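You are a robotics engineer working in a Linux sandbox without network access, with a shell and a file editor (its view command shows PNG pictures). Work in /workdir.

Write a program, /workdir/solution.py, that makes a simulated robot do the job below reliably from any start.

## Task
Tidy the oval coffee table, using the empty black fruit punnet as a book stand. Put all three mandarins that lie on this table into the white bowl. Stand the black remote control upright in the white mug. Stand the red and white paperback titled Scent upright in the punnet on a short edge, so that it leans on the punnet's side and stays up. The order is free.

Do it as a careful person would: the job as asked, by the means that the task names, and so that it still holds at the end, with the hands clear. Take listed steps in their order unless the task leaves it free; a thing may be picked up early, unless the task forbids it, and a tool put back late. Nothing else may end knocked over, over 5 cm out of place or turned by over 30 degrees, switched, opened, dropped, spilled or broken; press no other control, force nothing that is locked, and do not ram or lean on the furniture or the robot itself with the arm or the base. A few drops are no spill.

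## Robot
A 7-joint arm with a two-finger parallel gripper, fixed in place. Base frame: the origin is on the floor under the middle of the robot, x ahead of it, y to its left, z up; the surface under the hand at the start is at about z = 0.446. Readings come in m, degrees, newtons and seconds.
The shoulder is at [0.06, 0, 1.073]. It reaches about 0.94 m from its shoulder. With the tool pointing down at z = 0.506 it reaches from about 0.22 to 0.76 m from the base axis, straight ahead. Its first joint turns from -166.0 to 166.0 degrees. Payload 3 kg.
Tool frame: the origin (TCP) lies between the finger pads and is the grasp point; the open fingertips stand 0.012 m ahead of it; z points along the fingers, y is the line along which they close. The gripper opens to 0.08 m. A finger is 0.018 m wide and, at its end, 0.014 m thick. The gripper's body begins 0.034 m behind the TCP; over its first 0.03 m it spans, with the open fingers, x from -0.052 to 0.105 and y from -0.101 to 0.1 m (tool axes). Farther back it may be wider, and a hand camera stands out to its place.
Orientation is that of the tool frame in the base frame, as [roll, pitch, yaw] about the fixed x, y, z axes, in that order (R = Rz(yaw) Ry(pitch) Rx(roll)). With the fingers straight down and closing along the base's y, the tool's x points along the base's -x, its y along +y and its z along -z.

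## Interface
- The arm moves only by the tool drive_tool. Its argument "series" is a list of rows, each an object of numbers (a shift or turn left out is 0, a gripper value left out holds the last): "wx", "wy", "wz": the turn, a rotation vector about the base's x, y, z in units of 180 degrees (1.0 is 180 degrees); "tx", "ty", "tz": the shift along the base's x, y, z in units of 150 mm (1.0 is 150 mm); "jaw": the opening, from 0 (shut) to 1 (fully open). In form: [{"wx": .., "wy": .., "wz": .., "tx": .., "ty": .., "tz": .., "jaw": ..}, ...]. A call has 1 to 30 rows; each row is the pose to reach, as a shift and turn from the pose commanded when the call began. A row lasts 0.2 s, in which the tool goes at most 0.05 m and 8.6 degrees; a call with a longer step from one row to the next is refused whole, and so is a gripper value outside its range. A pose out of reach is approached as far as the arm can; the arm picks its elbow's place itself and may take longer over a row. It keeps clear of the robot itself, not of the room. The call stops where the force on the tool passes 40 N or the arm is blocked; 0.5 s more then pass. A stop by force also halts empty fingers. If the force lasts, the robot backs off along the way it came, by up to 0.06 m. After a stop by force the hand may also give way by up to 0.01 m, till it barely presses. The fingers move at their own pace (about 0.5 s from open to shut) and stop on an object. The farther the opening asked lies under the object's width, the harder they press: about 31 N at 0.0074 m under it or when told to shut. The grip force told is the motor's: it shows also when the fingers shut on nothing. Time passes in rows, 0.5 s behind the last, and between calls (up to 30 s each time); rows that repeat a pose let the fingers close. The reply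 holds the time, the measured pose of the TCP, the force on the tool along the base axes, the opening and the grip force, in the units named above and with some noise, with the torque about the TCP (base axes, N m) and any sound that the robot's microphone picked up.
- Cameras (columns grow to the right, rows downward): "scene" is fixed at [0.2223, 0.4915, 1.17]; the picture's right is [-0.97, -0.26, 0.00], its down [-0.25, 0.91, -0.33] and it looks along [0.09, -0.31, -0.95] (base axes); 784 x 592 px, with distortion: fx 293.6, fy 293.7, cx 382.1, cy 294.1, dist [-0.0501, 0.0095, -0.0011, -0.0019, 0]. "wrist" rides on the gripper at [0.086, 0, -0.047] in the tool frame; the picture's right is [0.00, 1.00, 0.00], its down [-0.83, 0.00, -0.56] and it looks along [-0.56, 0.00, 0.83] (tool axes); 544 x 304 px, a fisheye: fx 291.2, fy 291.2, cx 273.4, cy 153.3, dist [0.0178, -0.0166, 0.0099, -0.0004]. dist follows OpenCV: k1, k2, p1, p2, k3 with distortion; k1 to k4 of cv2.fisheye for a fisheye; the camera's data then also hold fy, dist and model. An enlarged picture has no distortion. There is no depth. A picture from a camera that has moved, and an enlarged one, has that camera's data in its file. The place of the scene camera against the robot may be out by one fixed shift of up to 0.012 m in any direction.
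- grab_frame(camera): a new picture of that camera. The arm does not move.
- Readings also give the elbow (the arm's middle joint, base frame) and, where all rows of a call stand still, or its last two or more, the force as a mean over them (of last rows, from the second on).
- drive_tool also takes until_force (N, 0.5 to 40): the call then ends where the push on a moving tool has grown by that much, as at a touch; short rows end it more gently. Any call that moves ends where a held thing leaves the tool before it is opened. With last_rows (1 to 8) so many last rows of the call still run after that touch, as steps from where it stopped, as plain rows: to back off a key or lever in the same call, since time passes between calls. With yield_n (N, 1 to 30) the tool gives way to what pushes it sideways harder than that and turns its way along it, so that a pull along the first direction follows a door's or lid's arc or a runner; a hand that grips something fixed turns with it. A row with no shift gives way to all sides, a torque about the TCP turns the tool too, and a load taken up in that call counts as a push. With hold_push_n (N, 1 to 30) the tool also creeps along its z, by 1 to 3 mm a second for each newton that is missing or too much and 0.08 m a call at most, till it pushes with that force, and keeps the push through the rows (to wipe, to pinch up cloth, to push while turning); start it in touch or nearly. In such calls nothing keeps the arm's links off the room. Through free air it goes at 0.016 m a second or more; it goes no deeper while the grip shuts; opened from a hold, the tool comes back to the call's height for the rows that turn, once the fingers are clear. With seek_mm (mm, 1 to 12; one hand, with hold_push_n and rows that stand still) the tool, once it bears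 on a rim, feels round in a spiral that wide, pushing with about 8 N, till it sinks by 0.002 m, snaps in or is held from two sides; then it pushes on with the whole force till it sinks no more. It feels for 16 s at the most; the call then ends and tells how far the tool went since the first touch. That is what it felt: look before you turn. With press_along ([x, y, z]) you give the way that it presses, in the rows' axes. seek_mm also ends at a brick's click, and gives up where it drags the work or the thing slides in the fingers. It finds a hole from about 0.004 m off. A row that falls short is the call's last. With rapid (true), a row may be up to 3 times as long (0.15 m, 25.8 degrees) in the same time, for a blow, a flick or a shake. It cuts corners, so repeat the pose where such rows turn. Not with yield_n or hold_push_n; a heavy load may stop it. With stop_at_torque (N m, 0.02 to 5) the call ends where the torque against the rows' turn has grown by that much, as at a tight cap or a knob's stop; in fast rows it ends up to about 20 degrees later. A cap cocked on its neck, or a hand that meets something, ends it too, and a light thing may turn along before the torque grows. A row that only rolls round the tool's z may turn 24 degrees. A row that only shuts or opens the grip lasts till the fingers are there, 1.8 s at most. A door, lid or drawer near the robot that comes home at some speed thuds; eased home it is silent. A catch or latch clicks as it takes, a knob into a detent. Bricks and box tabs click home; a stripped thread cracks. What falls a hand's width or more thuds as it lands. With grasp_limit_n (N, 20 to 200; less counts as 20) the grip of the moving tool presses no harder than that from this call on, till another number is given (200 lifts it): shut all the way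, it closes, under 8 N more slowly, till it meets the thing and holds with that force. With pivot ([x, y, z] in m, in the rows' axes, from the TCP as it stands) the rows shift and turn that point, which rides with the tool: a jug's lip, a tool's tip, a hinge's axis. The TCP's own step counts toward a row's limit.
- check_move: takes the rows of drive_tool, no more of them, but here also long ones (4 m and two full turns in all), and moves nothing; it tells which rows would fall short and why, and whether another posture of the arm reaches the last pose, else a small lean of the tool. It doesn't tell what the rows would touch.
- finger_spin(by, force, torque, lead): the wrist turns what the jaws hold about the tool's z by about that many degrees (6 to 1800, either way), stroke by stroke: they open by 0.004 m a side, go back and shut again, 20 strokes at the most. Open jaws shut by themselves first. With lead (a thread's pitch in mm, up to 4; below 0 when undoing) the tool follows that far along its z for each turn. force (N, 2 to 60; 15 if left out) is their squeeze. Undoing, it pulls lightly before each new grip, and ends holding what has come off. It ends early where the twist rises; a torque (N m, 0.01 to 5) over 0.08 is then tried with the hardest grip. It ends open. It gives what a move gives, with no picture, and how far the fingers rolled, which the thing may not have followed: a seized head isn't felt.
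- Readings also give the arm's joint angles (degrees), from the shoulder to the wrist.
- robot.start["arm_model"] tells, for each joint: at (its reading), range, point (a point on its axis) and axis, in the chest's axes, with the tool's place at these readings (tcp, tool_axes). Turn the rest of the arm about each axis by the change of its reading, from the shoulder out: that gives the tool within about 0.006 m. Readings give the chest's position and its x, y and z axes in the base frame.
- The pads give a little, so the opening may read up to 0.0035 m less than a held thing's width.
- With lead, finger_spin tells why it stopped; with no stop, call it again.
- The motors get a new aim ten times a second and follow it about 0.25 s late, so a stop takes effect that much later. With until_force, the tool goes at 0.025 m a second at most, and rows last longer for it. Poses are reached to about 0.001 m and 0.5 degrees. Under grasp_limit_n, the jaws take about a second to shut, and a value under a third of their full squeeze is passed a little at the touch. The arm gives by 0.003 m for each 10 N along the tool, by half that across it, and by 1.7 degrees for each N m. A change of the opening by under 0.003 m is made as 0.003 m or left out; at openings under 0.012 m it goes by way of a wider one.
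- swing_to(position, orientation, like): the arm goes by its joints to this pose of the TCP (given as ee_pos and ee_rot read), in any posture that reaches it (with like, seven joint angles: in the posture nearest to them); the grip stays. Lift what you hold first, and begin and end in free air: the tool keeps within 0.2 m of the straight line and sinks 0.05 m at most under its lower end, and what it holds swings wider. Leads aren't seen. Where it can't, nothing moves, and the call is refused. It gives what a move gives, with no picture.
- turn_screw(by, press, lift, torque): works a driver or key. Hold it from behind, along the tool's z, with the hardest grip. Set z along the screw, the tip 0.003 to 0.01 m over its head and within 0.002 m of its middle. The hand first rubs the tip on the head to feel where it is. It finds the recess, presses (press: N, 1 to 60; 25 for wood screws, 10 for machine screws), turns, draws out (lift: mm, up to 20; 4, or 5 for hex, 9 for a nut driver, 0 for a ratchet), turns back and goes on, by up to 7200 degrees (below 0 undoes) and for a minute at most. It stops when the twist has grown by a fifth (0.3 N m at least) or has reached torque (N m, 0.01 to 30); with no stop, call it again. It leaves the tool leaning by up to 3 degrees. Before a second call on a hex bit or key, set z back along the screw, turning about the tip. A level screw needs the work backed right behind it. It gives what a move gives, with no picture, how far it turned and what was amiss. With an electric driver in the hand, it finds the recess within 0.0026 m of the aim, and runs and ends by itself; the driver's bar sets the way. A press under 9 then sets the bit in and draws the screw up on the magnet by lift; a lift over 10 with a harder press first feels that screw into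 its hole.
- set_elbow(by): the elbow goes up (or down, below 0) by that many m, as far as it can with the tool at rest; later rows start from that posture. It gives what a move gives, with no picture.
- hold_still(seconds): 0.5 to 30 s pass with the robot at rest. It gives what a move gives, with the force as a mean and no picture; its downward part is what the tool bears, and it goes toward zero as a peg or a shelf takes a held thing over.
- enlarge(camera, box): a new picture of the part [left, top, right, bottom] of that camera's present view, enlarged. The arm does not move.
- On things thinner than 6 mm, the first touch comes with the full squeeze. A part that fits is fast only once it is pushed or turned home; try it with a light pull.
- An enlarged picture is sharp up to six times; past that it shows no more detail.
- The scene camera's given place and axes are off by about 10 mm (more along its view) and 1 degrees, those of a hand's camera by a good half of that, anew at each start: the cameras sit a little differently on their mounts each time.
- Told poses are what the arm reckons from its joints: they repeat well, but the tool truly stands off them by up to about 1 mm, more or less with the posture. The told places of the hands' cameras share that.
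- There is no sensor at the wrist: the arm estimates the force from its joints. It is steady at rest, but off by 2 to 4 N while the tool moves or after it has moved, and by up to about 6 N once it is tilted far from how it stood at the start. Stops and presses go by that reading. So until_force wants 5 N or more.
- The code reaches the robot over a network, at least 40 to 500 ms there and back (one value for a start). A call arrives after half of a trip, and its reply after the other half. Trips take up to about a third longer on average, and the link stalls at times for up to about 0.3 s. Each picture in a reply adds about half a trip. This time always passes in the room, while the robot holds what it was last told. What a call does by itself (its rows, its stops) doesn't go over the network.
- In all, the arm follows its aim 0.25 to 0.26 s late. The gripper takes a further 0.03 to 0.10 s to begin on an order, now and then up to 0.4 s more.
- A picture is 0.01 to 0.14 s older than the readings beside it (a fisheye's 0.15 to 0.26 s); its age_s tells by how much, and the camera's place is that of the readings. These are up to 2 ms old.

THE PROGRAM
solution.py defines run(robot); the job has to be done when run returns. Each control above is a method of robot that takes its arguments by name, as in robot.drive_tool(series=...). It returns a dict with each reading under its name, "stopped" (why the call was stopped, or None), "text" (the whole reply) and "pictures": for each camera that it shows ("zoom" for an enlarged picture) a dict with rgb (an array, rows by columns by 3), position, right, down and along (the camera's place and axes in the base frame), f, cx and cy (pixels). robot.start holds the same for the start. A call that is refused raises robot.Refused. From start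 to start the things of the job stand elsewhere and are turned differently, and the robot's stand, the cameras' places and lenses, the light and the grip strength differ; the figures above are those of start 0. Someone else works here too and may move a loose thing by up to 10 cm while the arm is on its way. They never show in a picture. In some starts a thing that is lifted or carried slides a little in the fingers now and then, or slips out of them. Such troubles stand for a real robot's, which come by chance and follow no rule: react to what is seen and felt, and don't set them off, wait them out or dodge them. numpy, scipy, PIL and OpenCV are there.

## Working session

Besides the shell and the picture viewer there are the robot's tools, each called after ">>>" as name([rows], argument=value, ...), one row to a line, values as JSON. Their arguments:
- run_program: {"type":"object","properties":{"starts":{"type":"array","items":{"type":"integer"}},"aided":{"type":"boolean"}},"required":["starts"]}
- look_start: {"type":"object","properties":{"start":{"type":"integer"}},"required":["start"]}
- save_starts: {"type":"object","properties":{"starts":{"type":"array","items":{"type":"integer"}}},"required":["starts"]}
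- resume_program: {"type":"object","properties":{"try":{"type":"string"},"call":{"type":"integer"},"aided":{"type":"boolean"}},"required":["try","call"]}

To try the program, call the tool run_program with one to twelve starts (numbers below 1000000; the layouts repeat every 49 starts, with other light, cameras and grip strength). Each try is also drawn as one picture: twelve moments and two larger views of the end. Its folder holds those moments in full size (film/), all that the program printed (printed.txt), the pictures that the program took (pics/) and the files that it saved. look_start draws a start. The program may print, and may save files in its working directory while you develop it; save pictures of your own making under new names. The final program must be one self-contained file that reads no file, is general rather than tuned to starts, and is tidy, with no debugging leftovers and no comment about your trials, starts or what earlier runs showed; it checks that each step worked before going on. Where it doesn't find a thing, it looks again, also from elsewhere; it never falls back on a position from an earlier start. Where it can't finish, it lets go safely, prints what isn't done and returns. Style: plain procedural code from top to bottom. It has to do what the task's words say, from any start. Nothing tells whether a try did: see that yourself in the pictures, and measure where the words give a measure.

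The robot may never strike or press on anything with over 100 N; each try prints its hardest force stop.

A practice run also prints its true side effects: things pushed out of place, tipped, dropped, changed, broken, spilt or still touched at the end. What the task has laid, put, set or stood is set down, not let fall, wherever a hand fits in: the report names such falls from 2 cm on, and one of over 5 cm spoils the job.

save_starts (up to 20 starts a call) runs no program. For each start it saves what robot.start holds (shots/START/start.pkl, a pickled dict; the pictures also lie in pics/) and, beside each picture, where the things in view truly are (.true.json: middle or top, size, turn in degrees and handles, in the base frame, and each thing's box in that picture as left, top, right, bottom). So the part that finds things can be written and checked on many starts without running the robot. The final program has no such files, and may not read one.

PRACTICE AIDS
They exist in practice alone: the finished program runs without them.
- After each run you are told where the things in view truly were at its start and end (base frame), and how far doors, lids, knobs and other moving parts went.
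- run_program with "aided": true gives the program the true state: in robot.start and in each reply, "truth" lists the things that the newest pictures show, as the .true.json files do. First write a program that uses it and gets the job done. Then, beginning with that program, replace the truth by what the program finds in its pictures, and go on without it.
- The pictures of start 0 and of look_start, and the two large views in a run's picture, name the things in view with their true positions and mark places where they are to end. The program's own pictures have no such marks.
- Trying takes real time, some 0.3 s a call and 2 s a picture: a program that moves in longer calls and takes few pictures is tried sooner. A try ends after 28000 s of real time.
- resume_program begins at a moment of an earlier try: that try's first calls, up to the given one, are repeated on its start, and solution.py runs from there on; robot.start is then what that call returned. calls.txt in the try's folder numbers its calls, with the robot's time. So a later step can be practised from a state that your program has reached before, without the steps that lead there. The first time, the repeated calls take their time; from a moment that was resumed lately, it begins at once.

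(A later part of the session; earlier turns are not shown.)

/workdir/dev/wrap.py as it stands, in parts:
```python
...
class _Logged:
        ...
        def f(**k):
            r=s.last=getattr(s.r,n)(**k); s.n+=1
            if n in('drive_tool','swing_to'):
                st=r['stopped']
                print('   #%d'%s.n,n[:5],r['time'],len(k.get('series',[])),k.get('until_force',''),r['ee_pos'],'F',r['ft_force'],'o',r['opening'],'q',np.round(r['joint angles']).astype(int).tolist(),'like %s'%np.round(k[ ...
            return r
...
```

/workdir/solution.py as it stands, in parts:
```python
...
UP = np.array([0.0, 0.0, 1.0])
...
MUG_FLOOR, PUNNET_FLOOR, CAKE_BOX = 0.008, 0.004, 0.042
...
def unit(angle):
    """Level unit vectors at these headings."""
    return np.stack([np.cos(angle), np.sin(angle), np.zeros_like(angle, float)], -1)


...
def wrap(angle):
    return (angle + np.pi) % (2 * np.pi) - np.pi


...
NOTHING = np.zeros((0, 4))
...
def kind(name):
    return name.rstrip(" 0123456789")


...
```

```bash
cd /workdir && cat src/60_handle.py
```

```text
# ---------------------------------------------------------------- handling, whatever the thing

def outward(job, place):
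    return heading(place - job["arm"]["shoulder"])


def close_in(job, name, ways, detail, opening, load=NOTHING, but=()):
    """Go to the first pose of the best of ways(job, name, detail), and fit that way to a look from there."""
    balls, unfit = hand_balls(opening, load), []
    for _ in range(5):
        options = [way for way in ways(job, name, detail) if way[2] not in unfit]
        plan = choose(job, options, balls, obstacles(job, name, *but))
        if not plan:
            return None
        if load is NOTHING and abs(job["opening"] - opening) > 0.002:
            set_jaws(job, opening)
        before = job["things"][name][0]
        if not travel(job, plan["joints"][0], obstacles(job), load):
            unfit.append(plan["note"])
        elif not look_at(job, name, load):
            return None
        elif np.linalg.norm(job["things"][name][0] - before) < 0.015:
            unfit.append(plan["note"])
            options = [way for way in ways(job, name, detail) if way[2] == plan["note"]]
            plan = choose(job, options, balls, obstacles(job, name, *but), 0.002, from_here=True)
            if plan:
                return plan
    return None


def ease_to(job, *poses):
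    """A slow move that ends if the hand meets something. The joints' friction can feign one touch, but not two."""
    return all(any(drive(job, [pose], 0.025, until_force=force) for force in (GUARD, TOUCH)) for pose in poses)


def feel_down(job, pose, reach):
    """Go down from just over the pose till the hand or its load bears on something. False if it doesn't."""
    return ease_to(job, raised(pose, 0.004)) and not drive(job, [raised(pose, -reach)], 0.004, until_force=TOUCH)


def withdraw(job, opening, by=0.07):
    set_jaws(job, opening)
    drive(job, [backed(job["aim"], 0.03)], 0.04) and drive(job, [backed(job["aim"], by - 0.03)])


def holds(job, width):
    return abs(job["opening"] - width) < 0.3 * width


def take(job, poses, width, force):
    """Go along these poses and shut the fingers. If the thing isn't in them then, let go and come back."""
    opening = job["opening"]
    if drive(job, poses[:-1]) and ease_to(job, poses[-1]):
        set_jaws(job, 0, force)
        if holds(job, width):
            return True
        job["missed"].append(poses[-1])
    withdraw(job, opening)
    return False


def put_back(job, plan, grasp, width, load):
    """Lay what the hand still holds where it was taken, along the plan's way from its pose number `grasp` on."""
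    if not holds(job, width):
        return
    if travel(job, plan["joints"][-1], obstacles(job), load):
        drive(job, plan["poses"][:grasp:-1], 0.08) and ease_to(job, raised(plan["poses"][grasp], 0.002))
    else:
        ease_to(job, raised(job["aim"], plan["poses"][grasp][0][2] - job["aim"][0][2]))
    withdraw(job, width + 0.03)


# ---------------------------------------------------------------- mandarins and bowl

def loose_mandarins(job):
    bowl = job["things"]["bowl"][0]
    return [name for name, (place, _) in job["things"].items()
            if name.startswith("mandarin") and np.linalg.norm((place - bowl)[:2]) > 0.045]


def placed_mandarins(job):
    return [name for name in job["things"] if name.startswith("mandarin") and name not in loose_mandarins(job)]


def upright_hands(job, place):
    """Orientations for the tool over this place: turned every way, and leaning for more reach or room."""
    out = outward(job, place)
    leans = [(tilt, 0) for tilt in (0, 10, 18, 26, 33)] + list(product((20, 35, 50), (-100, -65, -30, 30, 65, 100)))
    return [(0.01 * tilt + 0.4 * (aside != 0), tool_axes(out + np.radians(facing), np.radians(tilt), out + np.radians(aside)))
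            for facing in range(0, 360, 15) for tilt, aside in leans]


def mandarin_ways(job, name, _):
    place = job["things"][name][0]
    ways = []
    for i, (cost, axes) in enumerate(upright_hands(job, place)):
        for short in (0.0, 0.005):
            across = axes[:, 0] * (axes[:, 0] @ unit(outward(job, place)))
            pose = place + UP * (MANDARIN - 0.001) - axes[:, 2] * 0.004 - across * short, axes
            if lowest_tip(pose, 0.066) > place[2] + 0.003:
                ways.append((cost + 200 * short + abs(axes[2, 1]),
                             [backed(pose, 0.11), backed(pose, 0.04), pose, backed(raised(pose, 0.02), 0.06)], (i, short)))
    return ways


def bowl_ways(job, name, _):
    """Ways to let a mandarin go just over a free seat by the bowl's wall."""
    bowl = job["things"][name][0]
    inside = [job["things"][other][0] + UP * MANDARIN for other in placed_mandarins(job)]
    hands = upright_hands(job, bowl)
    axes = np.array([hand[1] for hand in hands])
    lifts = np.arange(0.002, 0.021, 0.002)
    corners = np.array([(x, side * y, z) for x in (-0.009, 0, 0.009) for side in (-1, 1)
                        for y, z in ((0.025, 0.012), (0.038, 0.012), (0.041, -0.004), (0.046, -0.018))])
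    offsets = np.arange(0.016 + 0.005 * len(inside), 0.0345, 0.001)
    ways = []
    for bearing in range(0, 360, 15):
        seats = bowl + unit(np.radians(bearing)) * offsets[:, None] + UP * np.interp(offsets, *BOWL_SEAT)[:, None]
        seats = [seat for seat in seats if all(np.linalg.norm(seat - other) > 2 * MANDARIN - 0.001 for other in inside)]
        if not seats:
            continue
        tcp = seats[0] + UP * lifts[:, None, None] - axes[:, :, 2] * 0.004
        points = carried(tcp, axes, corners) - bowl
        radius = np.hypot(points[..., 0], points[..., 1])
        clear = (points[..., 2] > BOWL_RIM + 0.002) | (radius < np.interp(points[..., 2], *BOWL_INSIDE)) | (radius > 0.063)
        for other in inside:
            clear &= np.linalg.norm(points + bowl - other, axis=-1) > MANDARIN + 0.001
        clear = clear.all(-1) & (gaps(carried(tcp, axes, HAND), HAND[:, 3], [block(bowl, 0, bowl[2] + BOWL_RIM, 0.06)]) > 0.004)
        for i in np.flatnonzero(clear.any(0)):
            lift = np.argmax(clear[:, i])
            pose = tcp[lift, i], axes[i]
            hover = backed((bowl + UP * 0.05, axes[i]), 0.13)
            ways.append((hands[i][0] + 80 * lifts[lift] + 100 * (seats[0] - bowl)[2],
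                         [hover, raised(pose, 0.04), pose], (bearing, i)))
    return ways


def mandarin_to_bowl(job, name):
    load = np.array([(0, 0, 0.004, MANDARIN)])
    inside = placed_mandarins(job)
    if not choose(job, bowl_ways(job, "bowl", None), hand_balls(0.05), obstacles(job, "bowl", name, *inside)):
        return
    pick = close_in(job, name, mandarin_ways, None, 0.066)
    if not pick or not take(job, pick["poses"][:3], 2 * MANDARIN, 20):
        return
    del job["things"][name]
    plan = drive(job, pick["poses"][3:], 0.08) and close_in(job, "bowl", bowl_ways, None, 0.05, load, inside)
    placed = False
    if plan and holds(job, 2 * MANDARIN) and drive(job, plan["poses"][:2], 0.1):
        ease_to(job, plan["poses"][2])
        placed = still_there(job, "bowl", load)
        if placed:
            set_jaws(job, job["opening"] + 0.008)
        drive(job, plan["poses"][1:2], 0.04) and drive(job, plan["poses"][:1])
    if not placed:
        put_back(job, pick, 2, 2 * MANDARIN, load)


def hook_ways(job, name, _):
    """Ways to roll a mandarin nearer with the far one of the wide open fingers."""
    place = job["things"][name][0]
    ways = []
    for skew, tilt, side, behind in product((0, -15, 15, -30, 30), (12, 16, 20, 24), (-1, 1), (25, 35, 45, 60, 75)):
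        out, angle = outward(job, place) + np.radians(skew), np.radians(behind)
        axes = tool_axes(out + side * np.pi / 2, np.radians(tilt), out)
        edge = place + UP * (MANDARIN - 0.001) + (unit(out) * np.sin(angle) + UP * np.cos(angle)) * (MANDARIN + 0.002)
        hook = edge - axes[:, 1] * np.sign(axes[:, 1] @ unit(out)) * WIDEST / 2 - axes[:, 2] * 0.012, axes
        room = lowest_tip(hook, WIDEST) - place[2] - 0.003
        end = hook[0] - unit(out) * 0.05 - UP * min(room, 0.012), axes
        path = np.array([place + UP * MANDARIN - unit(out) * back for back in (0.02, 0.04, 0.06)])
        if room > 0 and gaps(path, MANDARIN, obstacles(job, name)) > 0.004:
            ways.append((abs(skew) / 30 - behind / 15, [backed(hook, 0.11), raised(hook, 0.025), hook, end, raised(end, 0.07)],
                         (skew, tilt, side, behind)))
    return ways


def hook_mandarin(job, name):
    plan = close_in(job, name, hook_ways, None, WIDEST)
    if plan:
        if drive(job, plan["poses"][:2]):
            ease_to(job, plan["poses"][2])
            drive(job, plan["poses"][3:4], 0.025, until_force=2 * GUARD)
        drive(job, [raised(job["aim"], 0.07)], 0.08)


def bowl_too_far(job):
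    """By how much the bowl has to come nearer for the hand to reach all its seats."""
    bowl = job["things"]["bowl"][0]
    out = outward(job, bowl)
    ways = [(1000 * shift, [(bowl + UP * 0.048 + unit(out) * (0.016 - shift), tool_axes(out + facing, 0.35, out))], shift)
            for shift in np.arange(0, 0.2, 0.004) for facing in (0, np.pi)]
    plan = choose(job, ways, hand_balls(0.05), [])
    return plan["note"] if plan else 0.0


def free_goals(job, goals):
    """Those of these goals (cost, place) to which the bowl can slide in a straight line, each with its number."""
    blocks = obstacles(job, "bowl", *placed_mandarins(job))
    return [(i, cost, goal) for i, (cost, goal) in enumerate(goals) if beyond_edge(job["table"], goal) < -0.035
            and gaps(np.linspace(job["things"]["bowl"][0], goal, 6)[1:] + UP * 0.01, 0.06, blocks) > 0.002]


def pull_ways(job, name, detail):
    """Ways to pinch the bowl's near wall, coming down with that opening, and slide it to one of these goals."""
    bowl, (opening, goals) = job["things"][name][0], detail
    ways = []
    for (i, cost, goal), skew, tilt, side in product(free_goals(job, goals), range(-60, 61, 20), (12, 17, 22), (-1, 1)):
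        out = outward(job, bowl) + np.radians(skew)
        axes = tool_axes(out + side * np.pi / 2, np.radians(tilt), out)
        wall = bowl - unit(out) * 0.055 + UP * (BOWL_RIM - 0.001)
        astride = wall + axes[:, 1] * np.sign(axes[:, 1] @ unit(out)) * (0.01 - opening / 2), axes
        pinch = wall - unit(out) * (opening / 2 - 0.012), axes
        hover = backed((bowl - unit(out) * 0.05 + UP * 0.05, axes), 0.11)
        crowded = max(-gaps((wall + unit(out) * 0.012)[None], 0.01, obstacles(job, name)), 0)
        ways.append((cost + abs(skew) / 40 + abs(tilt - 17) / 15 + 200 * crowded,
                     [hover, raised(astride, 0.03), astride, pinch, (wall + goal - bowl, axes)], (i, skew, tilt, side)))
    return ways


def slide_bowl(job, goals):
    """Slide the bowl by its wall to the best of these goals. False if there is no way."""
    for opening in (0.024, 0.05, WIDEST):
        plan = close_in(job, "bowl", pull_ways, (opening, goals), opening, but=placed_mandarins(job))
        if plan:
            break
    else:
        return False
    if drive(job, plan["poses"][:2]) and ease_to(job, plan["poses"][2]):
        steps = [between(*plan["poses"][2:4], share) + (opening + (0.016 - opening) * share,) for share in np.linspace(0, 1, 9)[1:]]
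        drive(job, steps, 0.03) and set_jaws(job, 0, 20)
        if 0.001 < job["opening"] < 0.008:
            drive(job, plan["poses"][4:], 0.025, until_force=2 * GUARD)
    withdraw(job, max(job["opening"], 0.022))
    return True


def pull_bowl(job, name):
    bowl, shift = job["things"][name][0], bowl_too_far(job) + 0.004
    slide_bowl(job, [(2 * abs(skew), bowl - unit(outward(job, bowl) + skew) * shift / np.cos(skew))
                     for skew in np.radians((0, -20, 20, -40, 40, -55, 55))])


def push_ways(job, name, goals):
    """Ways to push the bowl to one of these goals, with the edges of both fingers or with the back of one."""
    bowl = job["things"][name][0]
    ways = []
    for (i, cost, goal), tilt, facing in product(free_goals(job, goals), (0, 10, 20, 30), (0, 90, 180, 270)):
        course = heading(goal - bowl)
        axes = tool_axes(course + np.radians(facing), np.radians(tilt), course)
        finger = axes[:, 1] * np.round(axes[:, 1] @ unit(course)) * 0.032
        behind = UP * 0.052 - unit(course) * 0.066 - finger
        begin = bowl + behind - unit(course) * 0.008, axes
        hover = backed((bowl + UP * 0.05 - unit(course) * 0.03, axes), 0.13)
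        ways.append((cost + abs(tilt - 15) / 20 + facing % 180 / 120,
                     [hover, backed(begin, 0.04), begin, (goal + behind, axes)], (i, tilt, facing)))
    return ways


def return_bowl(job, name):
    """Bring the bowl back to where it stood, or else to a place in line with that from where it can be pushed there."""
    home = job["bowl home"]
    near = [(0, home)] + [(60 * far, home + unit(angle) * far) for far in (0.012, 0.026) for angle in ROUND[::12]]
    in_line = [(10 * far, home - unit(outward(job, home)) * far) for far in (0.04, 0.07, 0.1, 0.13)]
    for goals in (near, [goal for goal in in_line if np.linalg.norm(goal[1] - job["things"][name][0]) > 0.015]):
        plan = close_in(job, name, push_ways, goals, 0.05, but=placed_mandarins(job))
        if plan:
            drive(job, plan["poses"][:2]) and ease_to(job, *plan["poses"][2:])
            back = job["aim"][0] + unit(heading(plan["poses"][2][0] - plan["poses"][3][0])) * 0.015, job["aim"][1]
            drive(job, [back], 0.04) and drive(job, [backed(back, 0.07)])
        if plan or slide_bowl(job, goals):
            return


# ---------------------------------------------------------------- flat things

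def lying(name, place, yaw):
    """The frame in the middle of a flat thing that lies here: x toward its head end, z up."""
    return place + UP * HALF[name][2], turn(UP * yaw)


def standing(name, foot, face, end):
    """Its frame when it stands on this spot with that end up and its front toward that heading."""
    return foot + UP * HALF[name][0], np.stack([UP * end, np.cross(unit(face), UP * end), unit(face)], 1)


def flat_balls(name, grip=(np.zeros(3), np.eye(3))):
    """Balls along the outline of a flat thing, in its own frame or in that of the tool that has this grip on it."""
    half = HALF[name] - 0.008
    xs, ys = np.linspace(-half[0], half[0], 9), np.linspace(-half[1], half[1], int(half[1] / 0.012) + 1)
    points = np.array([(x, y, 0) for x in xs for y in ys if x in xs[[0, -1]] or y in ys[[0, -1]]])
    return np.column_stack([(points - grip[0]) @ grip[1], np.full(len(points), 0.011)])


def slide_gaps(job, name, places, yaws):
    """The gap between a flat thing and the other things, at each of these places."""
    balls = flat_balls(name)
    return gaps(carried(places + UP * HALF[name][2], turn(np.outer(yaws, UP)), balls), balls[:, 3], obstacles(job, name))


def close_in_to_slide(job, name, goals, slides, ways, grips, opening):
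    """Get ready to slide a flat thing to the best goal (cost, place and yaw, detail) at which it can be grasped."""
< truncated lines 304-354 >
...+ unit(angle) * far for far in (0.04, 0.08, 0.13, 0.19) for angle in ROUND[::16]]
    goals = []
    for goal in product([spot for spot in spots if beyond_edge(job["table"], spot) < -0.07], yaw + ROUND[::8]):
        costs = [path[0] for path in slide_paths(job, "remote", goal)]
        if costs:
            goals.append((min(costs), goal, goal))
    plan = close_in_to_slide(job, "remote", goals, slide_ways, remote_ways, grips, WIDEST)
    if plan and take(job, plan["poses"][:3], REMOTE_WIDTH, 20):
        drive(job, [raised(pose, 0.001) for pose in plan["poses"][2:]], 0.06)
        withdraw(job, 0.06)


def remote_grip(end, pitch):
    """A slanting grip near one end, such that the hand slants the other way once the remote hangs upright."""
    axes = tool_axes(np.pi * (end < 0), np.radians(90 - pitch), np.pi * (end > 0))
    return np.array([end * 0.045, 0, 0.002 - HALF["remote"][2] - lowest_tip((np.zeros(3), axes), 0)]), axes


def mug_ways(job, name, held):
    ways = []
    for face in range(0, 360, 15):
        pose = joined(standing("remote", job["things"][name][0] + UP * MUG_FLOOR, np.radians(face), held[0]), remote_grip(*held))
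        ways.append((0, [raised(pose, MUG_RIM + 0.025), raised(pose, 0.05), pose, backed(pose, 0.05)], face))
    return [way for way in ways if gaps(carried(*way[1][2], HAND), HAND[:, 3], obstacles(job)) > 0.005]


def remote_ways(job, name, grips):
    frame = lying(name, *job["things"][name])
    ways = []
    for cost, end, pitch in grips:
        pose = joined(frame, remote_grip(end, pitch))
        ways.append((cost, [backed(raised(pose, 0.06), 0.05), backed(pose, 0.035), pose, raised(pose, 0.06)], (end, pitch)))
    return ways


def pick_remote(job, target, ways, *details):
    """Take up the remote in a grip that suits these ways to the target. None if it was only turned, or not got."""
    grips = []
    for end, pitch in product((1, -1), (42, 48, 55, 63, 72, 80)):
        balls = hand_balls(0.06, flat_balls("remote", remote_grip(end, pitch)))
        plan = choose(job, ways(job, target, (end, pitch, *details)), balls, obstacles(job, target, "remote"), 0.007)
        if plan:
            grips.append((plan["cost"], end, pitch))
    liked = [grip for grip in grips if grip[1] > 0 or target != "mug"]
    if liked and not choose(job, remote_ways(job, "remote", liked), hand_balls(0.066), obstacles(job, "remote")):
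        calls = job["reply"]
        turn_remote(job, sorted(liked)[:2])
        if job["reply"] is not calls:
            return None
        liked = grips
    pick = close_in(job, "remote", remote_ways, liked, 0.066)
    if not pick or not take(job, pick["poses"][:3], REMOTE_WIDTH, 200):
        return None
    del job["things"]["remote"]
    drive(job, pick["poses"][3:], 0.06)
    return dict(pick, load=flat_balls("remote", remote_grip(*pick["note"])))


def remote_to_mug(job, _):
    pick = pick_remote(job, "mug", mug_ways)
    if not pick:
        return
    plan = close_in(job, "mug", mug_ways, pick["note"], REMOTE_WIDTH, pick["load"])
    if plan and holds(job, REMOTE_WIDTH) and drive(job, plan["poses"][:1]):
        feel_down(job, plan["poses"][2], 0.008)
        if job["pose"][0][2] < plan["poses"][2][0][2] + 0.03 and still_there(job, "mug", pick["load"]):
            job["things"]["upright remote"] = job["things"]["mug"]
            return withdraw(job, 0.064, 0.09)
        drive(job, plan["poses"][:1], 0.06)
    put_back(job, pick, 2, REMOTE_WIDTH, pick["load"])


def rake_moves(job, name):
    """For each free course (cost, course, length), the shortest roll into the fingers' reach, and a first part of it."""
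    place, blocks = job["things"][name][0], obstacles(job, name)
    moves = []
    for course in outward(job, place) + np.radians(np.arange(80, 281, 20)):
        for far in (0.04, 0.07, 0.1, 0.13, 0.17):
            path = place + unit(course) * np.linspace(0.02, far + 0.02, 9)[:, None]
            if gaps(path + UP * MANDARIN, MANDARIN, blocks) < 0.008 or beyond_edge(job["table"], path[-1]) > -0.05:
                continue
            there = dict(job, things={**job["things"], name: (place + unit(course) * far, 0.0)})
            if choose(job, mandarin_ways(there, name, None)[::7], hand_balls(0.066), blocks, 0.01):
                moves += [(8 * far, course, far + 0.015)] + [(8 * far + 1.5, course, 0.045)] * (far > 0.04)
                break
    return moves


def rake_ways(job, name, held):
    """Ways to roll a mandarin along with the flat of the remote's free end."""
    end, pitch, moves = held
    place = job["things"][name][0]
    ways = []
    for (cost, course, far), front, lean, aside in product(moves, (0, np.pi), (0, 9, 18), range(-60, 61, 10)):
        foot = place - unit(course) * (MANDARIN + HALF["remote"][2] + 0.008)
        frame = standing("remote", foot, course + front, end)
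        frame = swung(frame, foot + UP * 0.018, unit(course) * np.radians(aside))
        frame = swung(frame, place + UP * MANDARIN, unit(course + np.pi / 2) * np.radians(lean))
        frame = raised(frame, place[2] + 0.004 - frame[0][2] + np.abs(frame[1][2]) @ HALF["remote"])
        behind = joined(frame, remote_grip(end, pitch))
        rolled = [(behind[0] + unit(course) * (far + 0.008) * share, behind[1]) for share in (0.5, 1)]
        ways.append((cost + lean / 15 + abs(aside) / 40,
                     [raised(behind, 0.08), raised(behind, 0.045), behind, *rolled, raised(rolled[1], 0.07)],
                     (course, far, front, lean, aside)))
    return ways


def rake_mandarin(job, name):
    """Bring a mandarin that the fingers can't get at into their reach, with the remote to lengthen them."""
    moves = rake_moves(job, name)
    pick = pick_remote(job, name, rake_ways, moves)
    if not pick:
        return
    plan = close_in(job, name, rake_ways, (*pick["note"], moves), REMOTE_WIDTH, pick["load"])
    if plan and drive(job, plan["poses"][:2], 0.08):
        ease_to(job, *plan["poses"][2:5])
        drive(job, [raised(job["aim"], 0.07)], 0.06)
        job["things"][name] = job["things"][name][0] + (job["aim"][0] - plan["poses"][2][0]) * (1, 1, 0), 0.0
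    put_back(job, pick, 2, REMOTE_WIDTH, pick["load"])


# ---------------------------------------------------------------- book and punnet

def book_grip(end, side, aside, skew):
    """A grip on the covers by one short edge, that far aside of its middle, pointing along the book but for the skew."""
    ahead = np.pi * (end > 0) + np.radians(skew)
    return end * np.array([HALF["book"][0] - BITE, aside, 0]), tool_axes(ahead + side * np.pi / 2, np.pi / 2, ahead)


def punnet_ways(job, name, held):
    place, yaw = job["things"][name]
    ways = []
    for wall, front in product((-np.pi / 2, np.pi / 2), (0, np.pi)):
        side = unit(yaw + wall)
        foot = place + UP * PUNNET_FLOOR + side * BOOK_FOOT
        pose = joined(standing("book", foot, yaw + wall + front, held[0]), book_grip(*held))
        at_wall = pose[0] + side * BOOK_SLIDE, pose[1]
        leaning = swung(at_wall, foot + side * (BOOK_SLIDE + HALF["book"][2]), np.cross(UP, side) * BOOK_LEAN)
        ways.append((0.3 * (front == 0) + 2 * beyond_edge(job["table"], foot + side * 0.2),
                     [raised(pose, PUNNET_RIM + 0.025), raised(pose, 0.05), pose, at_wall, leaning, backed(leaning, 0.07)],
                     (wall, front)))
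    return ways


def book_grips(job):
    """The grips in which the book can be stood in the punnet, each with its cost."""
    corner = HALF["book"][1] - BITE
    bites = [(0, skew) for skew in (0, -14, 14)] + [(way * corner, way * skew) for way in (-1, 1) for skew in range(0, 100, 14)]
    grips = []
    for end, side, bite in product((1, -1), (1, -1), bites):
        held = end, side, *bite
        plan = choose(job, punnet_ways(job, "punnet", held), hand_balls(0.05), obstacles(job, "box", "book"))
        if plan:
            grips.append((plan["cost"] + (end < 0) + 8 * abs(bite[0]), held))
    return grips


def scoop_ways(job, name, grips):
    """Ways to get a finger under the part that overhangs, raise the book on its far edge and stand it up."""
    place, yaw = job["things"][name]
    frame = lying(name, place, yaw)
    corners = place + np.array(list(product((-1, 1), (-1, 1), (0,)))) * HALF[name] @ frame[1].T
    ways = []
    for cost, held in grips:
        flat = joined(frame, book_grip(*held))
        ahead, below = flat[1][:, 2], flat[0] - UP * HALF[name][2]
        hinge = np.cross(UP, ahead)
        room = beyond_edge(job["table"], below + ahead * 0.007 + np.outer((-0.009, 0.009), hinge)).min()
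        if room < 0.01:
            continue
        near, far = below - ahead * BITE, below + ahead * ((corners - below) @ ahead).max()
        for pitch in np.radians((20, 28, 36)):
            lifted = swung(flat, far, hinge * pitch)
            under = swung(flat, near, hinge * pitch)[0] + turn(hinge * pitch) @ UP * 0.014, lifted[1]
            back = under[0] - ahead * 0.05, under[1]
            hover = backed(swung(flat, near, hinge * np.radians(55)), 0.16)
            lifts = [raised(swung(flat, far, hinge * angle), 0.012) for angle in np.linspace(pitch, np.pi / 2, 5)]
            ways.append((cost + 2 * pitch + 80 * max(0.022 - room, 0),
                         [hover, back, under, lifted, *lifts, raised(lifts[-1], 0.05)], (held, pitch)))
    return ways


def shove_path(job, lie, leg):
    """Places and yaws of the book on a push: (edge, skew, bend) so far, or till its middle is that near the table's edge."""
    (quarter, skew, bend), far, margin = leg
    yaws = lie[1] + bend * np.arange(0, far, 0.002)
    places = lie[0] + np.cumsum(unit(yaws + np.radians(90 * quarter + skew)) * 0.002, 0)
    beyond = beyond_edge(job["table"], places)
    end = np.argmax(np.append(beyond > np.clip(beyond[0] + 0.001, -margin, -0.03), True))
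    return places[:end], yaws[:end]


def shove_ways(job, name, leg):
    """Ways to push the book with both fingertips against one of its edges."""
    quarter, skew, bend = leg[0]
    places, yaws = shove_path(job, job["things"][name], leg)
    if len(places) < 2:
        return []
    frames = [lying(name, places[i], yaws[i]) for i in np.linspace(0, len(places) - 1, 7).astype(int)]
    normal, (depth, width) = quarter * np.pi / 2, np.roll(HALF[name][:2], quarter)
    ways = []
    for facing, tilt, aside in product((0, np.pi), (0, -15, 15, -28, 30), (0, -0.016, 0.016)):
        along = aside - depth * np.tan(np.radians(skew)) - 0.008 * bend
        if abs(along) < width - 0.046:
            axes = tool_axes(normal + facing, np.radians(tilt), normal)
            tips = unit(normal + np.pi / 2) * along - unit(normal) * (depth + 0.009) - axes[:, 2] * 0.008, axes
            tips = raised(tips, 0.005 - HALF[name][2] - lowest_tip(tips, 0))
            begin = joined(frames[0], (tips[0] - unit(normal) * 0.015, axes))
            hover = backed(joined(frames[0], (-unit(normal) * 0.03, axes)), 0.2)
            ways.append((abs(tilt) / 25 + 25 * abs(aside),
                         [hover, backed(begin, 0.04), begin] + [joined(frame, tips) for frame in frames], (facing, tilt, aside)))
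    return ways


def shoves(job, lie, stops):
    """Clear pushes (cost, where the book then lies, leg) for each of these stops (cost, length, margin)."""
    found = []
    for style, (cost, far, margin) in product(product(range(4), (0, -10, 10, -20, 20), (0, -4, 4)), stops):
        places, yaws = shove_path(job, lie, (style, far, margin))
        at_edge = len(places) < far / 0.002 - 1
        if len(places) > 2 and at_edge == (margin < 0.06):
            gap = slide_gaps(job, "book", places[::5], yaws[::5])
            if gap.min() > min(gap[0], 0.012) - 0.002:
                cost += abs(style[1]) / 25 + abs(style[2]) / 10 + 0.004 * len(places)
                found.append((cost, (places[-1], yaws[-1]), (style, far, margin)))
    return found


def shove_book(job, grips):
    """Push the book till it overhangs the table where it can be grasped, or first to a place from where that works."""
    overhangs = [(0, 0.3, 0.056), (0.2, 0.3, 0.047), (0.8, 0.3, 0.039)]
    detours = [(0, far, 0.065) for far in (0.07, 0.16)]
    for stops in (overhangs, detours):
        goals = [goal for goal in shoves(job, job["things"]["book"], stops)
                 if choose(job, shove_ways(job, "book", goal[2]), hand_balls(0.07), obstacles(job, "book"))]
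        if stops is detours:
            goals = [(cost + then[0], then[1], leg) for cost, lie, leg in goals for then in shoves(job, lie, overhangs[1:2])[::2]]
        calls = job["reply"]
        plan = close_in_to_slide(job, "book", goals, shove_ways, scoop_ways, grips, 0.07)
        if plan:
            poses = plan["poses"]
            drive(job, poses[:2]) and ease_to(job, poses[2]) and drive(job, poses[3:], 0.025, until_force=2 * GUARD)
            back = job["aim"][0] + unit(heading(poses[-3][0] - poses[-1][0])) * 0.008, job["aim"][1]
            drive(job, [back, backed(back, 0.02)], 0.04) and drive(job, [backed(back, 0.07)])
        if job["reply"] is not calls:
            return


def book_to_punnet(job, _):
    grips = book_grips(job)
    if not choose(job, scoop_ways(job, "book", grips), hand_balls(0.055), obstacles(job, "book")):
        return shove_book(job, grips)
    pick = close_in(job, "book", scoop_ways, grips, 0.055)
    if not pick:
        return
    poses, (held, pitch), width = pick["poses"], pick["note"], 2 * HALF["book"][2]
    bow = 2 * np.linalg.norm(poses[3][0] - poses[2][0]) * np.tan(pitch / 4)
    steps = [backed(between(*poses[2:4], share), bow * share * (1 - share)) + (0.055 - 0.033 * share,)
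             for share in np.linspace(0, 1, 13)[1:]]
    if drive(job, poses[:2]) and ease_to(job, poses[2]) and drive(job, steps, 0.04):
        set_jaws(job, 0, 200)
    if not holds(job, width):
        drive(job, [poses[2] + (0.055,), poses[1]], 0.04) and drive(job, poses[:1])
        return
    del job["things"]["book"]
    load = flat_balls("book", book_grip(*held))
    plan = drive(job, poses[4:], 0.1) and close_in(job, "punnet", punnet_ways, held, width, load, ["box"])
    if plan and holds(job, width) and drive(job, plan["poses"][:1]):
        feel_down(job, plan["poses"][2], 0.012)
        higher = job["pose"][0][2] - plan["poses"][2][0][2]
        if higher < 0.025 and still_there(job, "punnet", load):
            place, yaw = job["things"]["punnet"]
            job["things"]["upright book"] = place + unit(yaw + plan["note"][0]) * 0.06, yaw
            lifted = [raised(pose, higher + 0.003) for pose in plan["poses"][2:5]]
            drive(job, lifted + [raised(lifted[-1], -0.002)], 0.02)
            for opening in (0.021, 0.028):
                set_jaws(job, opening)
            return withdraw(job, 0.05)
        drive(job, plan["poses"][:1], 0.06)
    put_back(job, pick, 3, width, load)
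```

```bash
cd /workdir && cat src/70_run.py; cat dev/mk.sh dev/rec.py dev/wrap.py dev/keep.py dev/see.py dev/dat.py
```

```text
# ---------------------------------------------------------------- the job

def next_steps(job):
    """What is still to do, as steps with the name of the thing that each moves, in the order to try them."""
    things, loose = job["things"], loose_mandarins(job)
    loose.sort(key=lambda name: np.linalg.norm(things[name][0] - things["bowl"][0]))
    steps = [(mandarin_to_bowl, name) for name in loose]
    if loose and bowl_too_far(job):
        steps.insert(len(steps) if placed_mandarins(job) else 0, (pull_bowl, "bowl"))
    for name in loose:
        if not choose(job, mandarin_ways(job, name, None), hand_balls(0.066), obstacles(job, name)):
            steps += [(hook_mandarin, name)] + [(rake_mandarin, name)] * ("remote" in things)
    if not loose and np.linalg.norm(things["bowl"][0] - job["bowl home"]) > 0.036:
        steps.append((return_bowl, "bowl"))
    flat = [(step, name) for step, name in ((remote_to_mug, "remote"), (book_to_punnet, "book")) if name in things]
    return steps + (flat[::-1] if loose else flat)


def do_a_step(job, tried):
    """Carry out the first of the next steps for which there is a way, those often tried last. False if there is none."""
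    steps = [(sum(step == old and np.linalg.norm(job["things"][name][0] - place) < 0.02 for old, place in tried), step, name)
             for step, name in next_steps(job)]
    before = job["reply"]
    for count, step, name in sorted(steps, key=lambda entry: entry[0] // 2):
        if count < 4:
            place = job["things"][name][0]
            step(job, name)
            if job["reply"] is not before:
                tried.append((step, place))
                return True
    return False


def shortfalls(job):
    """What the last look shows not to be as asked."""
    things, inside = job["things"], len(placed_mandarins(job))
    checks = [(inside == 3, f"only {inside} of the three mandarins can be seen in the bowl"),
              ("upright remote" in things, "the remote is not seen standing in the mug"),
              ("upright book" in things, "the paperback is not seen standing in the punnet"),
              (np.linalg.norm(things["bowl"][0] - job["bowl home"]) < 0.05, "the bowl is not back in its place")]
    return [text for good, text in checks if not good]


def run(robot):
    job = {"robot": robot, "arm": build_arm(robot.start), "things": {}, "missed": [], "camera slip": np.zeros(6)}
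    note_reply(job, robot.start)
    if not first_survey(job):
        print("Nothing is done, for these were not found:", ", ".join(name for name in STANDING if name not in job["things"]))
        return
    job["bowl home"], tried = job["things"]["bowl"][0], []
    while len(tried) < 30 and do_a_step(job, tried):
        survey(job)
    left = shortfalls(job)
    print("Not done: " + "; ".join(left) + "." if left else "The job is done.")
#!/bin/bash
cd /workdir; cat src/*.py dev/rec.py $1 dev/wrap.py > solution.py


import pickle as _pickle, sys as _sys, time as _time
np.set_printoptions(precision=3,suppress=True,linewidth=170)
_LOG=[]; _take_view=take_view
def take_view(job,load=NOTHING):
    v=_take_view(job,load); f=_sys._getframe(1); tag=[]
    while f: tag.append(f.f_code.co_name+(':'+f.f_locals['name'] if f.f_code.co_name in('look_at','still_there') else '')); f=f.f_back
    if not _LOG: _LOG.append(dict(tag='start',truth=job['robot'].start.get('truth',[]),shoulder=job['arm']['shoulder']))
    tag=([t.split(':')[1] for t in tag if ':' in t]+['over' if 'first_views' not in tag else 'first' if 'overview' in tag else 'rough'])[0]
    _LOG.append(dict(tag=tag,pose=job['pose'],opening=job['opening'],truth=[x for x in job['robot'].last.get('truth',[]) if 'button' not in x['name']],load=load,time=job['reply']['time'],things=dict(job['things']),table=dict(job['table']),slip=job['camera slip'].copy()))
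    _pickle.dump(_LOG,open('log.pkl','wb')); return v


import sys as _sys, time as _time
_run,_close_in=run,close_in
def close_in(job,name,ways,*a,**k):
    p=_close_in(job,name,ways,*a,**k)
    if type(job['robot']).__name__!='Dry': print('  ~',name,ways.__name__,p and (str(p['note']).replace('np.float64',''),'c%.2f slack %.2f room %.3f gap %.3f'%(p['cost'],p['slack'],p['room'],p['gap'])))
    return p
class _Logged:
    def __init__(s,r): s.r=r; s.start=r.start; s.Refused=r.Refused; s.n=0
    def __getattr__(s,n):
        def f(**k):
            r=s.last=getattr(s.r,n)(**k); s.n+=1
            if n in('drive_tool','swing_to'):
                st=r['stopped']
                print('   #%d'%s.n,n[:5],r['time'],len(k.get('series',[])),k.get('until_force',''),r['ee_pos'],'F',r['ft_force'],'o',r['opening'],'q',np.round(r['joint angles']).astype(int).tolist(),'like %s'%np.round(k['like']).astype(int).tolist() if 'like' in k and np.abs(np.array(k['like'])-r['joint angles']).max()>8 else '','STOP '+st[:100] if st else '')
            return r
        return f
def run(robot):
    if type(robot).__name__=='Dry': return _run(robot)
    out=_sys.stdout; _sys.stdout=open('log.txt','w',buffering=1)
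    try: _run(_Logged(robot))
    finally: _sys.stdout=out; print(' '.join(l.split()[1][:4] if l.startswith('STEP') else l.strip() for l in open('log.txt') if not l.startswith(' '))[-400:],'cpu %d'%_time.process_time())
# merge each run's log with its pictures into data/
import glob,os,pickle,json,numpy as np
os.makedirs('/workdir/data',exist_ok=True)
for d in sorted(glob.glob('/workdir/runs/*')):
    out='/workdir/data/'+os.path.basename(d)+'.pkl'
    if os.path.exists(out) or not os.path.exists(d+'/log.pkl') or not os.path.exists(d+'/pics'): continue
    L=pickle.load(open(d+'/log.pkl','rb')); F=sorted(f[:-4] for f in glob.glob(d+'/pics/*.png'))
    def rd(b):
        p=json.load(open(b+'.json'))
        for k in('position','right','down','along'): p[k]=np.array(p[k])
        p['png']=open(b+'.png','rb').read(); p['file']=os.path.basename(b); return p
    L[0]['scene']=rd(F[0]); F=F[1:]
    if len(F)!=len(L): print('mismatch',d,len(F),len(L))
    for e,f in zip(L,F): e['pic']=rd(f)
    pickle.dump(L,open(out,'wb')); print(out,len(L))
exec(open('/workdir/dev/dat.py').read())
cv2.setNumThreads(1)
for _f in sorted(glob.glob('/workdir/src/*.py')): exec(compile(open(_f).read(),_f,'exec'))
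def mk(job,e):
    job['pose']=e['pose']; job['opening']=e['opening']; return make_view(job,e['pic'],e['load'])
def rgb(v): return np.uint8(np.clip((np.exp(v['image'][...,:3])-16)*(0.4+0.8*v['clear'][...,None]),0,255))
def true_things(T,z):
    th={}; k=0
    for x in T:
        if 'yaw' not in x: continue
        n=x['name']; c=np.array(x['centre']); y=np.radians(x['yaw']); foot=np.array([c[0],c[1],z]); flat=x.get('tilt',0)<20 or x.get('tilt',0)>160
        if n=='rice bowl': th['bowl']=foot,y
        if n=='mug': th['mug']=foot-unit(y)*0.0155,y
        if n=='fruit punnet': th['punnet']=foot+UP*CAKE_BOX,y
        if n=='television remote': th['remote' if flat else 'upright remote']=foot,y+np.pi/2
        if n=='paperback': th['book' if flat else 'upright book']=foot,y+np.pi
        if n=='mandarin': th['mandarin %d'%k]=c-UP*0.0205,0.0; k+=1
    return th
def setup(f):
    """job calibrated on the first views, with the true table height as the touch"""
    L=rd(f); job={'camera slip':np.zeros(6),'table':L[0]['table'],'things':{}}
    c='/tmp/slip_'+os.path.basename(f)+'.npy'
    if os.path.exists(c): job['camera slip']=np.load(c); return L,job
    V=[mk(job,e) for e in L if e['tag'] in('rough','first')]; calibrate(job,V); t=job['table']
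    z=level_height(job,V,level_grid(t['place'],t['yaw'],t['half']*0.7,0.003),0.03,0.001)
    job['camera slip'][:3]+=(t['place'][2]-z)*V[-1]['pose'][1][2]; np.save(c,job['camera slip'])
    return L,job
def overlay(job,v,name,fits,size=110,zoom=3,h=0.05):
    u=pixels(job,v,fits[0][0]+UP*h); im=cv2.resize(cv2.getRectSubPix(rgb(v),(size,size),u.astype(float)),None,fx=zoom,fy=zoom,interpolation=cv2.INTER_CUBIC)
    for (p,y),col in zip(fits,((0,255,0),(0,128,255))):
        for part in SHAPES.get(kind(name),[]):
            for q in (pixels(job,v,silhouette(part,p[None],y,camera(job,v)[0],48)[0][0])-u+size/2)*zoom: cv2.circle(im,tuple(np.int32(np.clip(q,-9,9999)).tolist()),1,col,-1)
    return im
def fixed_things(L):
    c,y=true_things(L[0]['truth'],L[0]['table']['place'][2])['punnet']; a=y+np.radians(71); g=lambda u,v:c-UP*CAKE_BOX+unit(a)*u+unit(a+np.pi/2)*v
    return dict(punnet=(c,y),box=(g(0.021,-0.031),y+np.radians(4)),bottle=(g(0.68,0.175),0),vase=(g(0.82,0.02),0))
def ref_table(L):
    T=[x for e in L for x in e['truth'] if 'yaw' in x]; p=[x for x in T if x['name']=='fruit punnet'][0]; c=np.array(p['centre']); a=np.radians(p['yaw']+71)
    return dict(place=c-UP*0.086+unit(a)*0.495+unit(a+np.pi/2)*0.038,yaw=a+0.08,half=np.array([0.585,0.29]),bulge=pickle.load(open(files('020')[0],'rb'))[0]['table']['bulge'])
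def newjob(L): return {'camera slip':np.zeros(6),'things':{},'arm':dict(shoulder=np.array([0.06,0,1.073]))}
def terr(job,t): return np.append((job['table']['place']-t['place'])@turn(UP*t['yaw'])*1000,np.degrees(wrap(job['table']['yaw']-t['yaw']))).round().astype(int)
def case(f):
    """job with true things, and three overviews from the start"""
    if os.path.basename(f)<'026':
        L,job=setup(f); E=[e for e in L if e['tag']=='first'][1:4]
    else:
        L=rd(f); L[0]['table']=ref_table(L); job=pickle.load(open('/tmp/job_'+os.path.basename(f),'rb')); E=[e for e in L if e['tag']=='first'][:3]
    T=fixed_things(L); T['tulips']=T['vase']; T.update(true_things(max([e['truth'] for e in E],key=len),job['table']['place'][2])); job['things']=T
    return job,[mk(job,e) for e in E]
import sys,glob,pickle,time,runpy,os; sys.path.insert(0,'/workdir/dev')
from common import mont
import numpy as np,cv2
np.set_printoptions(precision=3,suppress=True,linewidth=170)
def files(pat=''): return [f for f in sorted(glob.glob('/workdir/data/*.pkl')) if pat in f]
def rd(f):
    L=pickle.load(open(f,'rb'))
    for e in L: e['pic']['rgb']=cv2.imdecode(np.frombuffer(e['pic']['png'],np.uint8),1)[:,:,::-1].copy()
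    return L
def save(ims,n,name='a'): cv2.imwrite('/workdir/view/%s.jpg'%name,mont([np.ascontiguousarray(i[:,:,::-1]) if i.ndim==3 else cv2.cvtColor(i,8) for i in ims],n),[1,88])
```

```bash
cd /workdir && sed -n 300,358p src/60_handle.py; cat dev/ev4.py; cat dev/lg.sh; ls runs | tail -30; ls data | wc -l; df -h . | tail -1
```

```text
def close_in_to_slide(job, name, goals, slides, ways, grips, opening):
    """Get ready to slide a flat thing to the best goal (cost, place and yaw, detail) at which it can be grasped."""
    options = []
    for i, (cost, goal, _) in enumerate(goals):
        there = dict(job, things={**job["things"], name: goal})
        options += [(cost + way[0], way[1], i) for way in ways(there, name, grips)]
    for _ in range(8):
        grasp = choose(job, options, hand_balls(0.06), obstacles(job, name), 0.012)
        plan = grasp and close_in(job, name, slides, goals[grasp["note"]][2], opening)
        if plan or not grasp:
            return plan
        options = [option for option in options if option[2] != grasp["note"]]
    return None


# ---------------------------------------------------------------- remote and mug

def slide_paths(job, name, goal):
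    """Clear paths of frames on which the remote can slide to the goal, each with its cost."""
    place, yaw = job["things"][name]
    share = np.linspace(0, 1, 9)
    early, late = np.minimum(2 * share, 1), np.maximum(2 * share - 1, 0)
    least = wrap(goal[1] - yaw)
    paths = []
    for i, (shift, spin) in enumerate(((share, share), (early, late), (late, early))):
        for j, angle in enumerate((least, least - 2 * np.pi * np.sign(least))[:1 + (abs(least) > 2)]):
            places, yaws = place + (goal[0] - place) * shift[:, None], yaw + angle * spin
            gap = slide_gaps(job, name, places, yaws)
            if gap[1:].min() > min(gap[0], 0.012) - 0.002:
                cost = 0.1 * i + 0.3 * abs(angle) + 3 * np.linalg.norm(goal[0] - place) + 20 * max(0.03 - gap[1:].min(), 0)
                paths.append((cost, [lying(name, *spot) for spot in zip(places, yaws)], (i, j)))
    return paths


def slide_ways(job, name, goal):
    """Ways to slide the remote over the table, held by its sides; for more reach, the far finger draws it in."""
    ways = []
    for (cost, frames, path), facing, tilt, along, (roll, short) in product(
            slide_paths(job, name, goal), (0, np.pi), (0, -20, 20, -35, 35), (0, -0.03, 0.03, -0.065, 0.065),
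            ((0, 0), (0.13, -0.014), (-0.13, 0.014))):
        axes = turn(np.array([roll, 0, 0])) @ tool_axes(facing, np.radians(tilt), facing)
        grip = np.array([along, short, 0.0025 - HALF[name][2] - lowest_tip((np.zeros(3), axes), WIDEST)]), axes
        poses = [joined(frame, grip) for frame in frames]
        hover = backed(joined(frames[0], (np.zeros(3), axes)), 0.15)
        ways.append((cost + abs(tilt) / 35 + 15 * abs(along) + 20 * abs(roll), [hover, backed(poses[0], 0.035)] + poses,
                     (path, facing, tilt, along, roll)))
    return ways


def turn_remote(job, grips):
    """Slide and turn the remote till it lies right for one of these grips."""
    place, yaw = job["things"]["remote"]
    spots = [place] + [place + unit(angle) * far for far in (0.04, 0.08, 0.13, 0.19) for angle in ROUND[::16]]
    goals = []
    for goal in product([spot for spot in spots if beyond_edge(job["table"], spot) < -0.07], yaw + ROUND[::8]):
        costs = [path[0] for path in slide_paths(job, "remote", goal)]
        if costs:
# later surveys of the aided runs
import sys; A=sys.argv[1:]; __name__='x'; exec(open('/workdir/dev/ev2.py').read())
SP=[]
def mug_is_filled(job,views):
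    opening = job["things"]["mug"][0] + UP * MUG_RIM + unit(ROUND) * np.sqrt(np.linspace(0, 0.039 ** 2, 30))[:, None, None]
    SP.append(np.median([np.ptp(np.percentile(colour[seen, 1], (8, 96))) for colour, seen in (colours(job, view, opening) for view in views) if seen.mean() > 0.8])); return SP[-1]>0.85
import collections; S=collections.defaultdict(list)
for f in sum([files(a) for a in A],[]):
    L,job=setup(f); z=job['table']['place'][2]; i=1
    while i<len(L)-1:
        if L[i]['tag']==L[i+1]['tag']=='over':
            V=[mk(job,e) for e in L[i:i+2]]; T=true_things(max(L[i]['truth'],L[i+1]['truth'],key=len),z); T={**fixed_things(L),**T}; job['things']={}; find_missing(job,V); SC['upright remote']=SP[-1]; th=job['things']
            for n,s in SC.items():
                inb=kind(n)=='mandarin' and n in th and 'bowl' in th and np.linalg.norm((th[n][0]-th['bowl'][0])[:2])<0.05
                c=[np.linalg.norm((T[k][0]-th[n][0])[:2+(kind(n)=='mandarin')])*1000 for k in T if kind(k)==kind(n) and n in th]
                S[kind(n)+' in'*int(inb)+('' if kind(n) in map(kind,T) or n=='handle' else ' ABSENT')].append((s,min(c) if c else 0,f[-7:-4],i))
            i+=1
        i+=1
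for k,a in sorted(S.items()):
    s=np.array([x[:2] for x in a]); w=sorted(a,key=lambda x:-x[0] if 'ABS' in k else x[0])[0]; e=max(a,key=lambda x:x[1])
    print('%-22s'%k,len(a),np.percentile(s[:,0],[0,10,50,100]).round(2),w[2:],'err',np.percentile(s[:,1],[50,90,100]).round(1),e[2:])
#!/bin/bash
# lg.sh RUN PATTERN NTH LINES
f=$(ls -d /workdir/runs/*$1* | tail -1)/log.txt; n=$(grep -n "$2" $f | sed -n "${3}p" | cut -d: -f1)
sed -n "$n,+$4p" $f | sed -e "s/stopped in row/row/; s/the push on the tool grew/push/; s/(the readings.*//; s/, /,/g; s/  */ /g; s/np.float64//g" | cut -c1-${5:-170}
021_start24
022_start24
023_start164
023_start216
023_start24
023_start271
023_start319
023_start371
023_start429
023_start446
023_start497
023_start548
023_start598
023_start650
024_start371
025_start371
026_start983
026_start985
027_start10
027_start1006
027_start1013
027_start3
027_start31
027_start37
027_start49
027_start51
027_start52
027_start55
027_start993
027_start999
32
/dev/vda        252G  2.5G   79G   3% /
```

```bash
cd /workdir && cat > dev/rec.py <<'EOF'


import pickle as _pickle, sys as _sys, time as _time
np.set_printoptions(precision=3,suppress=True,linewidth=170)
_LOG=[]; _take_view=take_view; _TR={}
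def take_view(job,load=NOTHING):
    v=_take_view(job,load); f=_sys._getframe(1); tag=[]
    while f: tag.append(f.f_code.co_name+(':'+f.f_locals['name'] if f.f_code.co_name in('look_at','still_there') else '')); f=f.f_back
    if not _LOG: _LOG.append(dict(tag='start',truth=job['robot'].start.get('truth',[]),shoulder=job['arm']['shoulder'],pose=(job['arm']['tcp'],job['arm']['tool']),opening=0.08,load=NOTHING))
    tag=([t for t in tag if ':' in t]+['over' if 'find_table' not in tag else 'first' if 'overviews' in tag else 'rough'])[0]
    v['truth']=[x for x in job['robot'].last.get('truth',[]) if 'button' not in x['name']]; v['n']=len(_LOG)
    _LOG.append(dict(tag=tag,pose=job['pose'],opening=job['opening'],truth=v['truth'],load=load,time=job['reply']['time'],things=dict(job['things']),table=dict(job['table']),slip=job['camera slip'].copy()))
    _pickle.dump(_LOG,open('log.pkl','wb')); return v
def _true_things(T,z):
    th={}; k=0
    for x in T:
        if 'yaw' not in x: continue
        n=x['name']; c=np.array(x['centre']); y=np.radians(x['yaw']); foot=np.array([c[0],c[1],z]); flat=x.get('tilt',0)<20 or x.get('tilt',0)>160
        if n=='rice bowl': th['bowl']=foot,y
        if n=='mug': th['mug']=foot-unit(y)*0.0155,y
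        if n=='fruit punnet': th['punnet']=foot+UP*CAKE_BOX,y
        if n=='television remote': th['remote' if flat else 'upright remote']=foot,y+np.pi/2
        if n=='paperback': th['book' if flat else 'upright book']=foot,y+np.pi
        if n=='mandarin': th['mandarin %d'%k]=c-UP*0.0205,0.0; k+=1
    return th
_search,_find,_refine=search,find,refine; _SC={}
def search(job,views,name,*a):
    r=_search(job,views,name,*a); _SC[name]=r[0]; return r
def refine(*a,**k):
    r=_refine(*a,**k)
    if _sys._getframe(1).f_code.co_name=='still_there': print('  = still',a[2],'view',a[1][0]['n'],'%.2f'%r[0],((r[1]-a[3])*1000).round(1))
    return r
def find(job,views,name,*a):
    r=_find(job,views,name,*a); e=''
    T=_true_things([x for v in views[-3:] for x in v.get('truth',[])],job['table']['place'][2]); c=[t for n,t in T.items() if kind(n)==kind(name)]
    if r and c:
        p,y=job['things'][name]; t=min(c,key=lambda t:np.linalg.norm(t[0]-p)); e='err %s'%((p-t[0])*1000).round(1)+(' %.1f'%np.degrees(wrap(y-t[1])) if name in('mug','remote','book','punnet') else '')
    print('  = find',name,'views',[v.get('n',0) for v in views][-3:],r,'%.2f'%_SC.get(name,0),job['things'][name][0] if r else '',e)
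    return r
def _named(f):
    def g(job,name):
        b=job['reply']; t=_time.process_time(); print(' TRY',f.__name__,name); f(job,name)
        if job['reply'] is not b: print('STEP',f.__name__,name,'cpu %.0f'%(_time.process_time()-t))
    return g
for _n in 'mandarin_to_bowl pull_bowl hook_mandarin rake_mandarin return_bowl remote_to_mug book_to_punnet'.split(): globals()[_n]=_named(globals()[_n])
EOF
sed -i "s/print('  ~',name/print('  ~',name/" dev/wrap.py
bash dev/mk.sh && python -c "import solution" && wc solution.py
```

```text
 1621 10697 85947 solution.py
```

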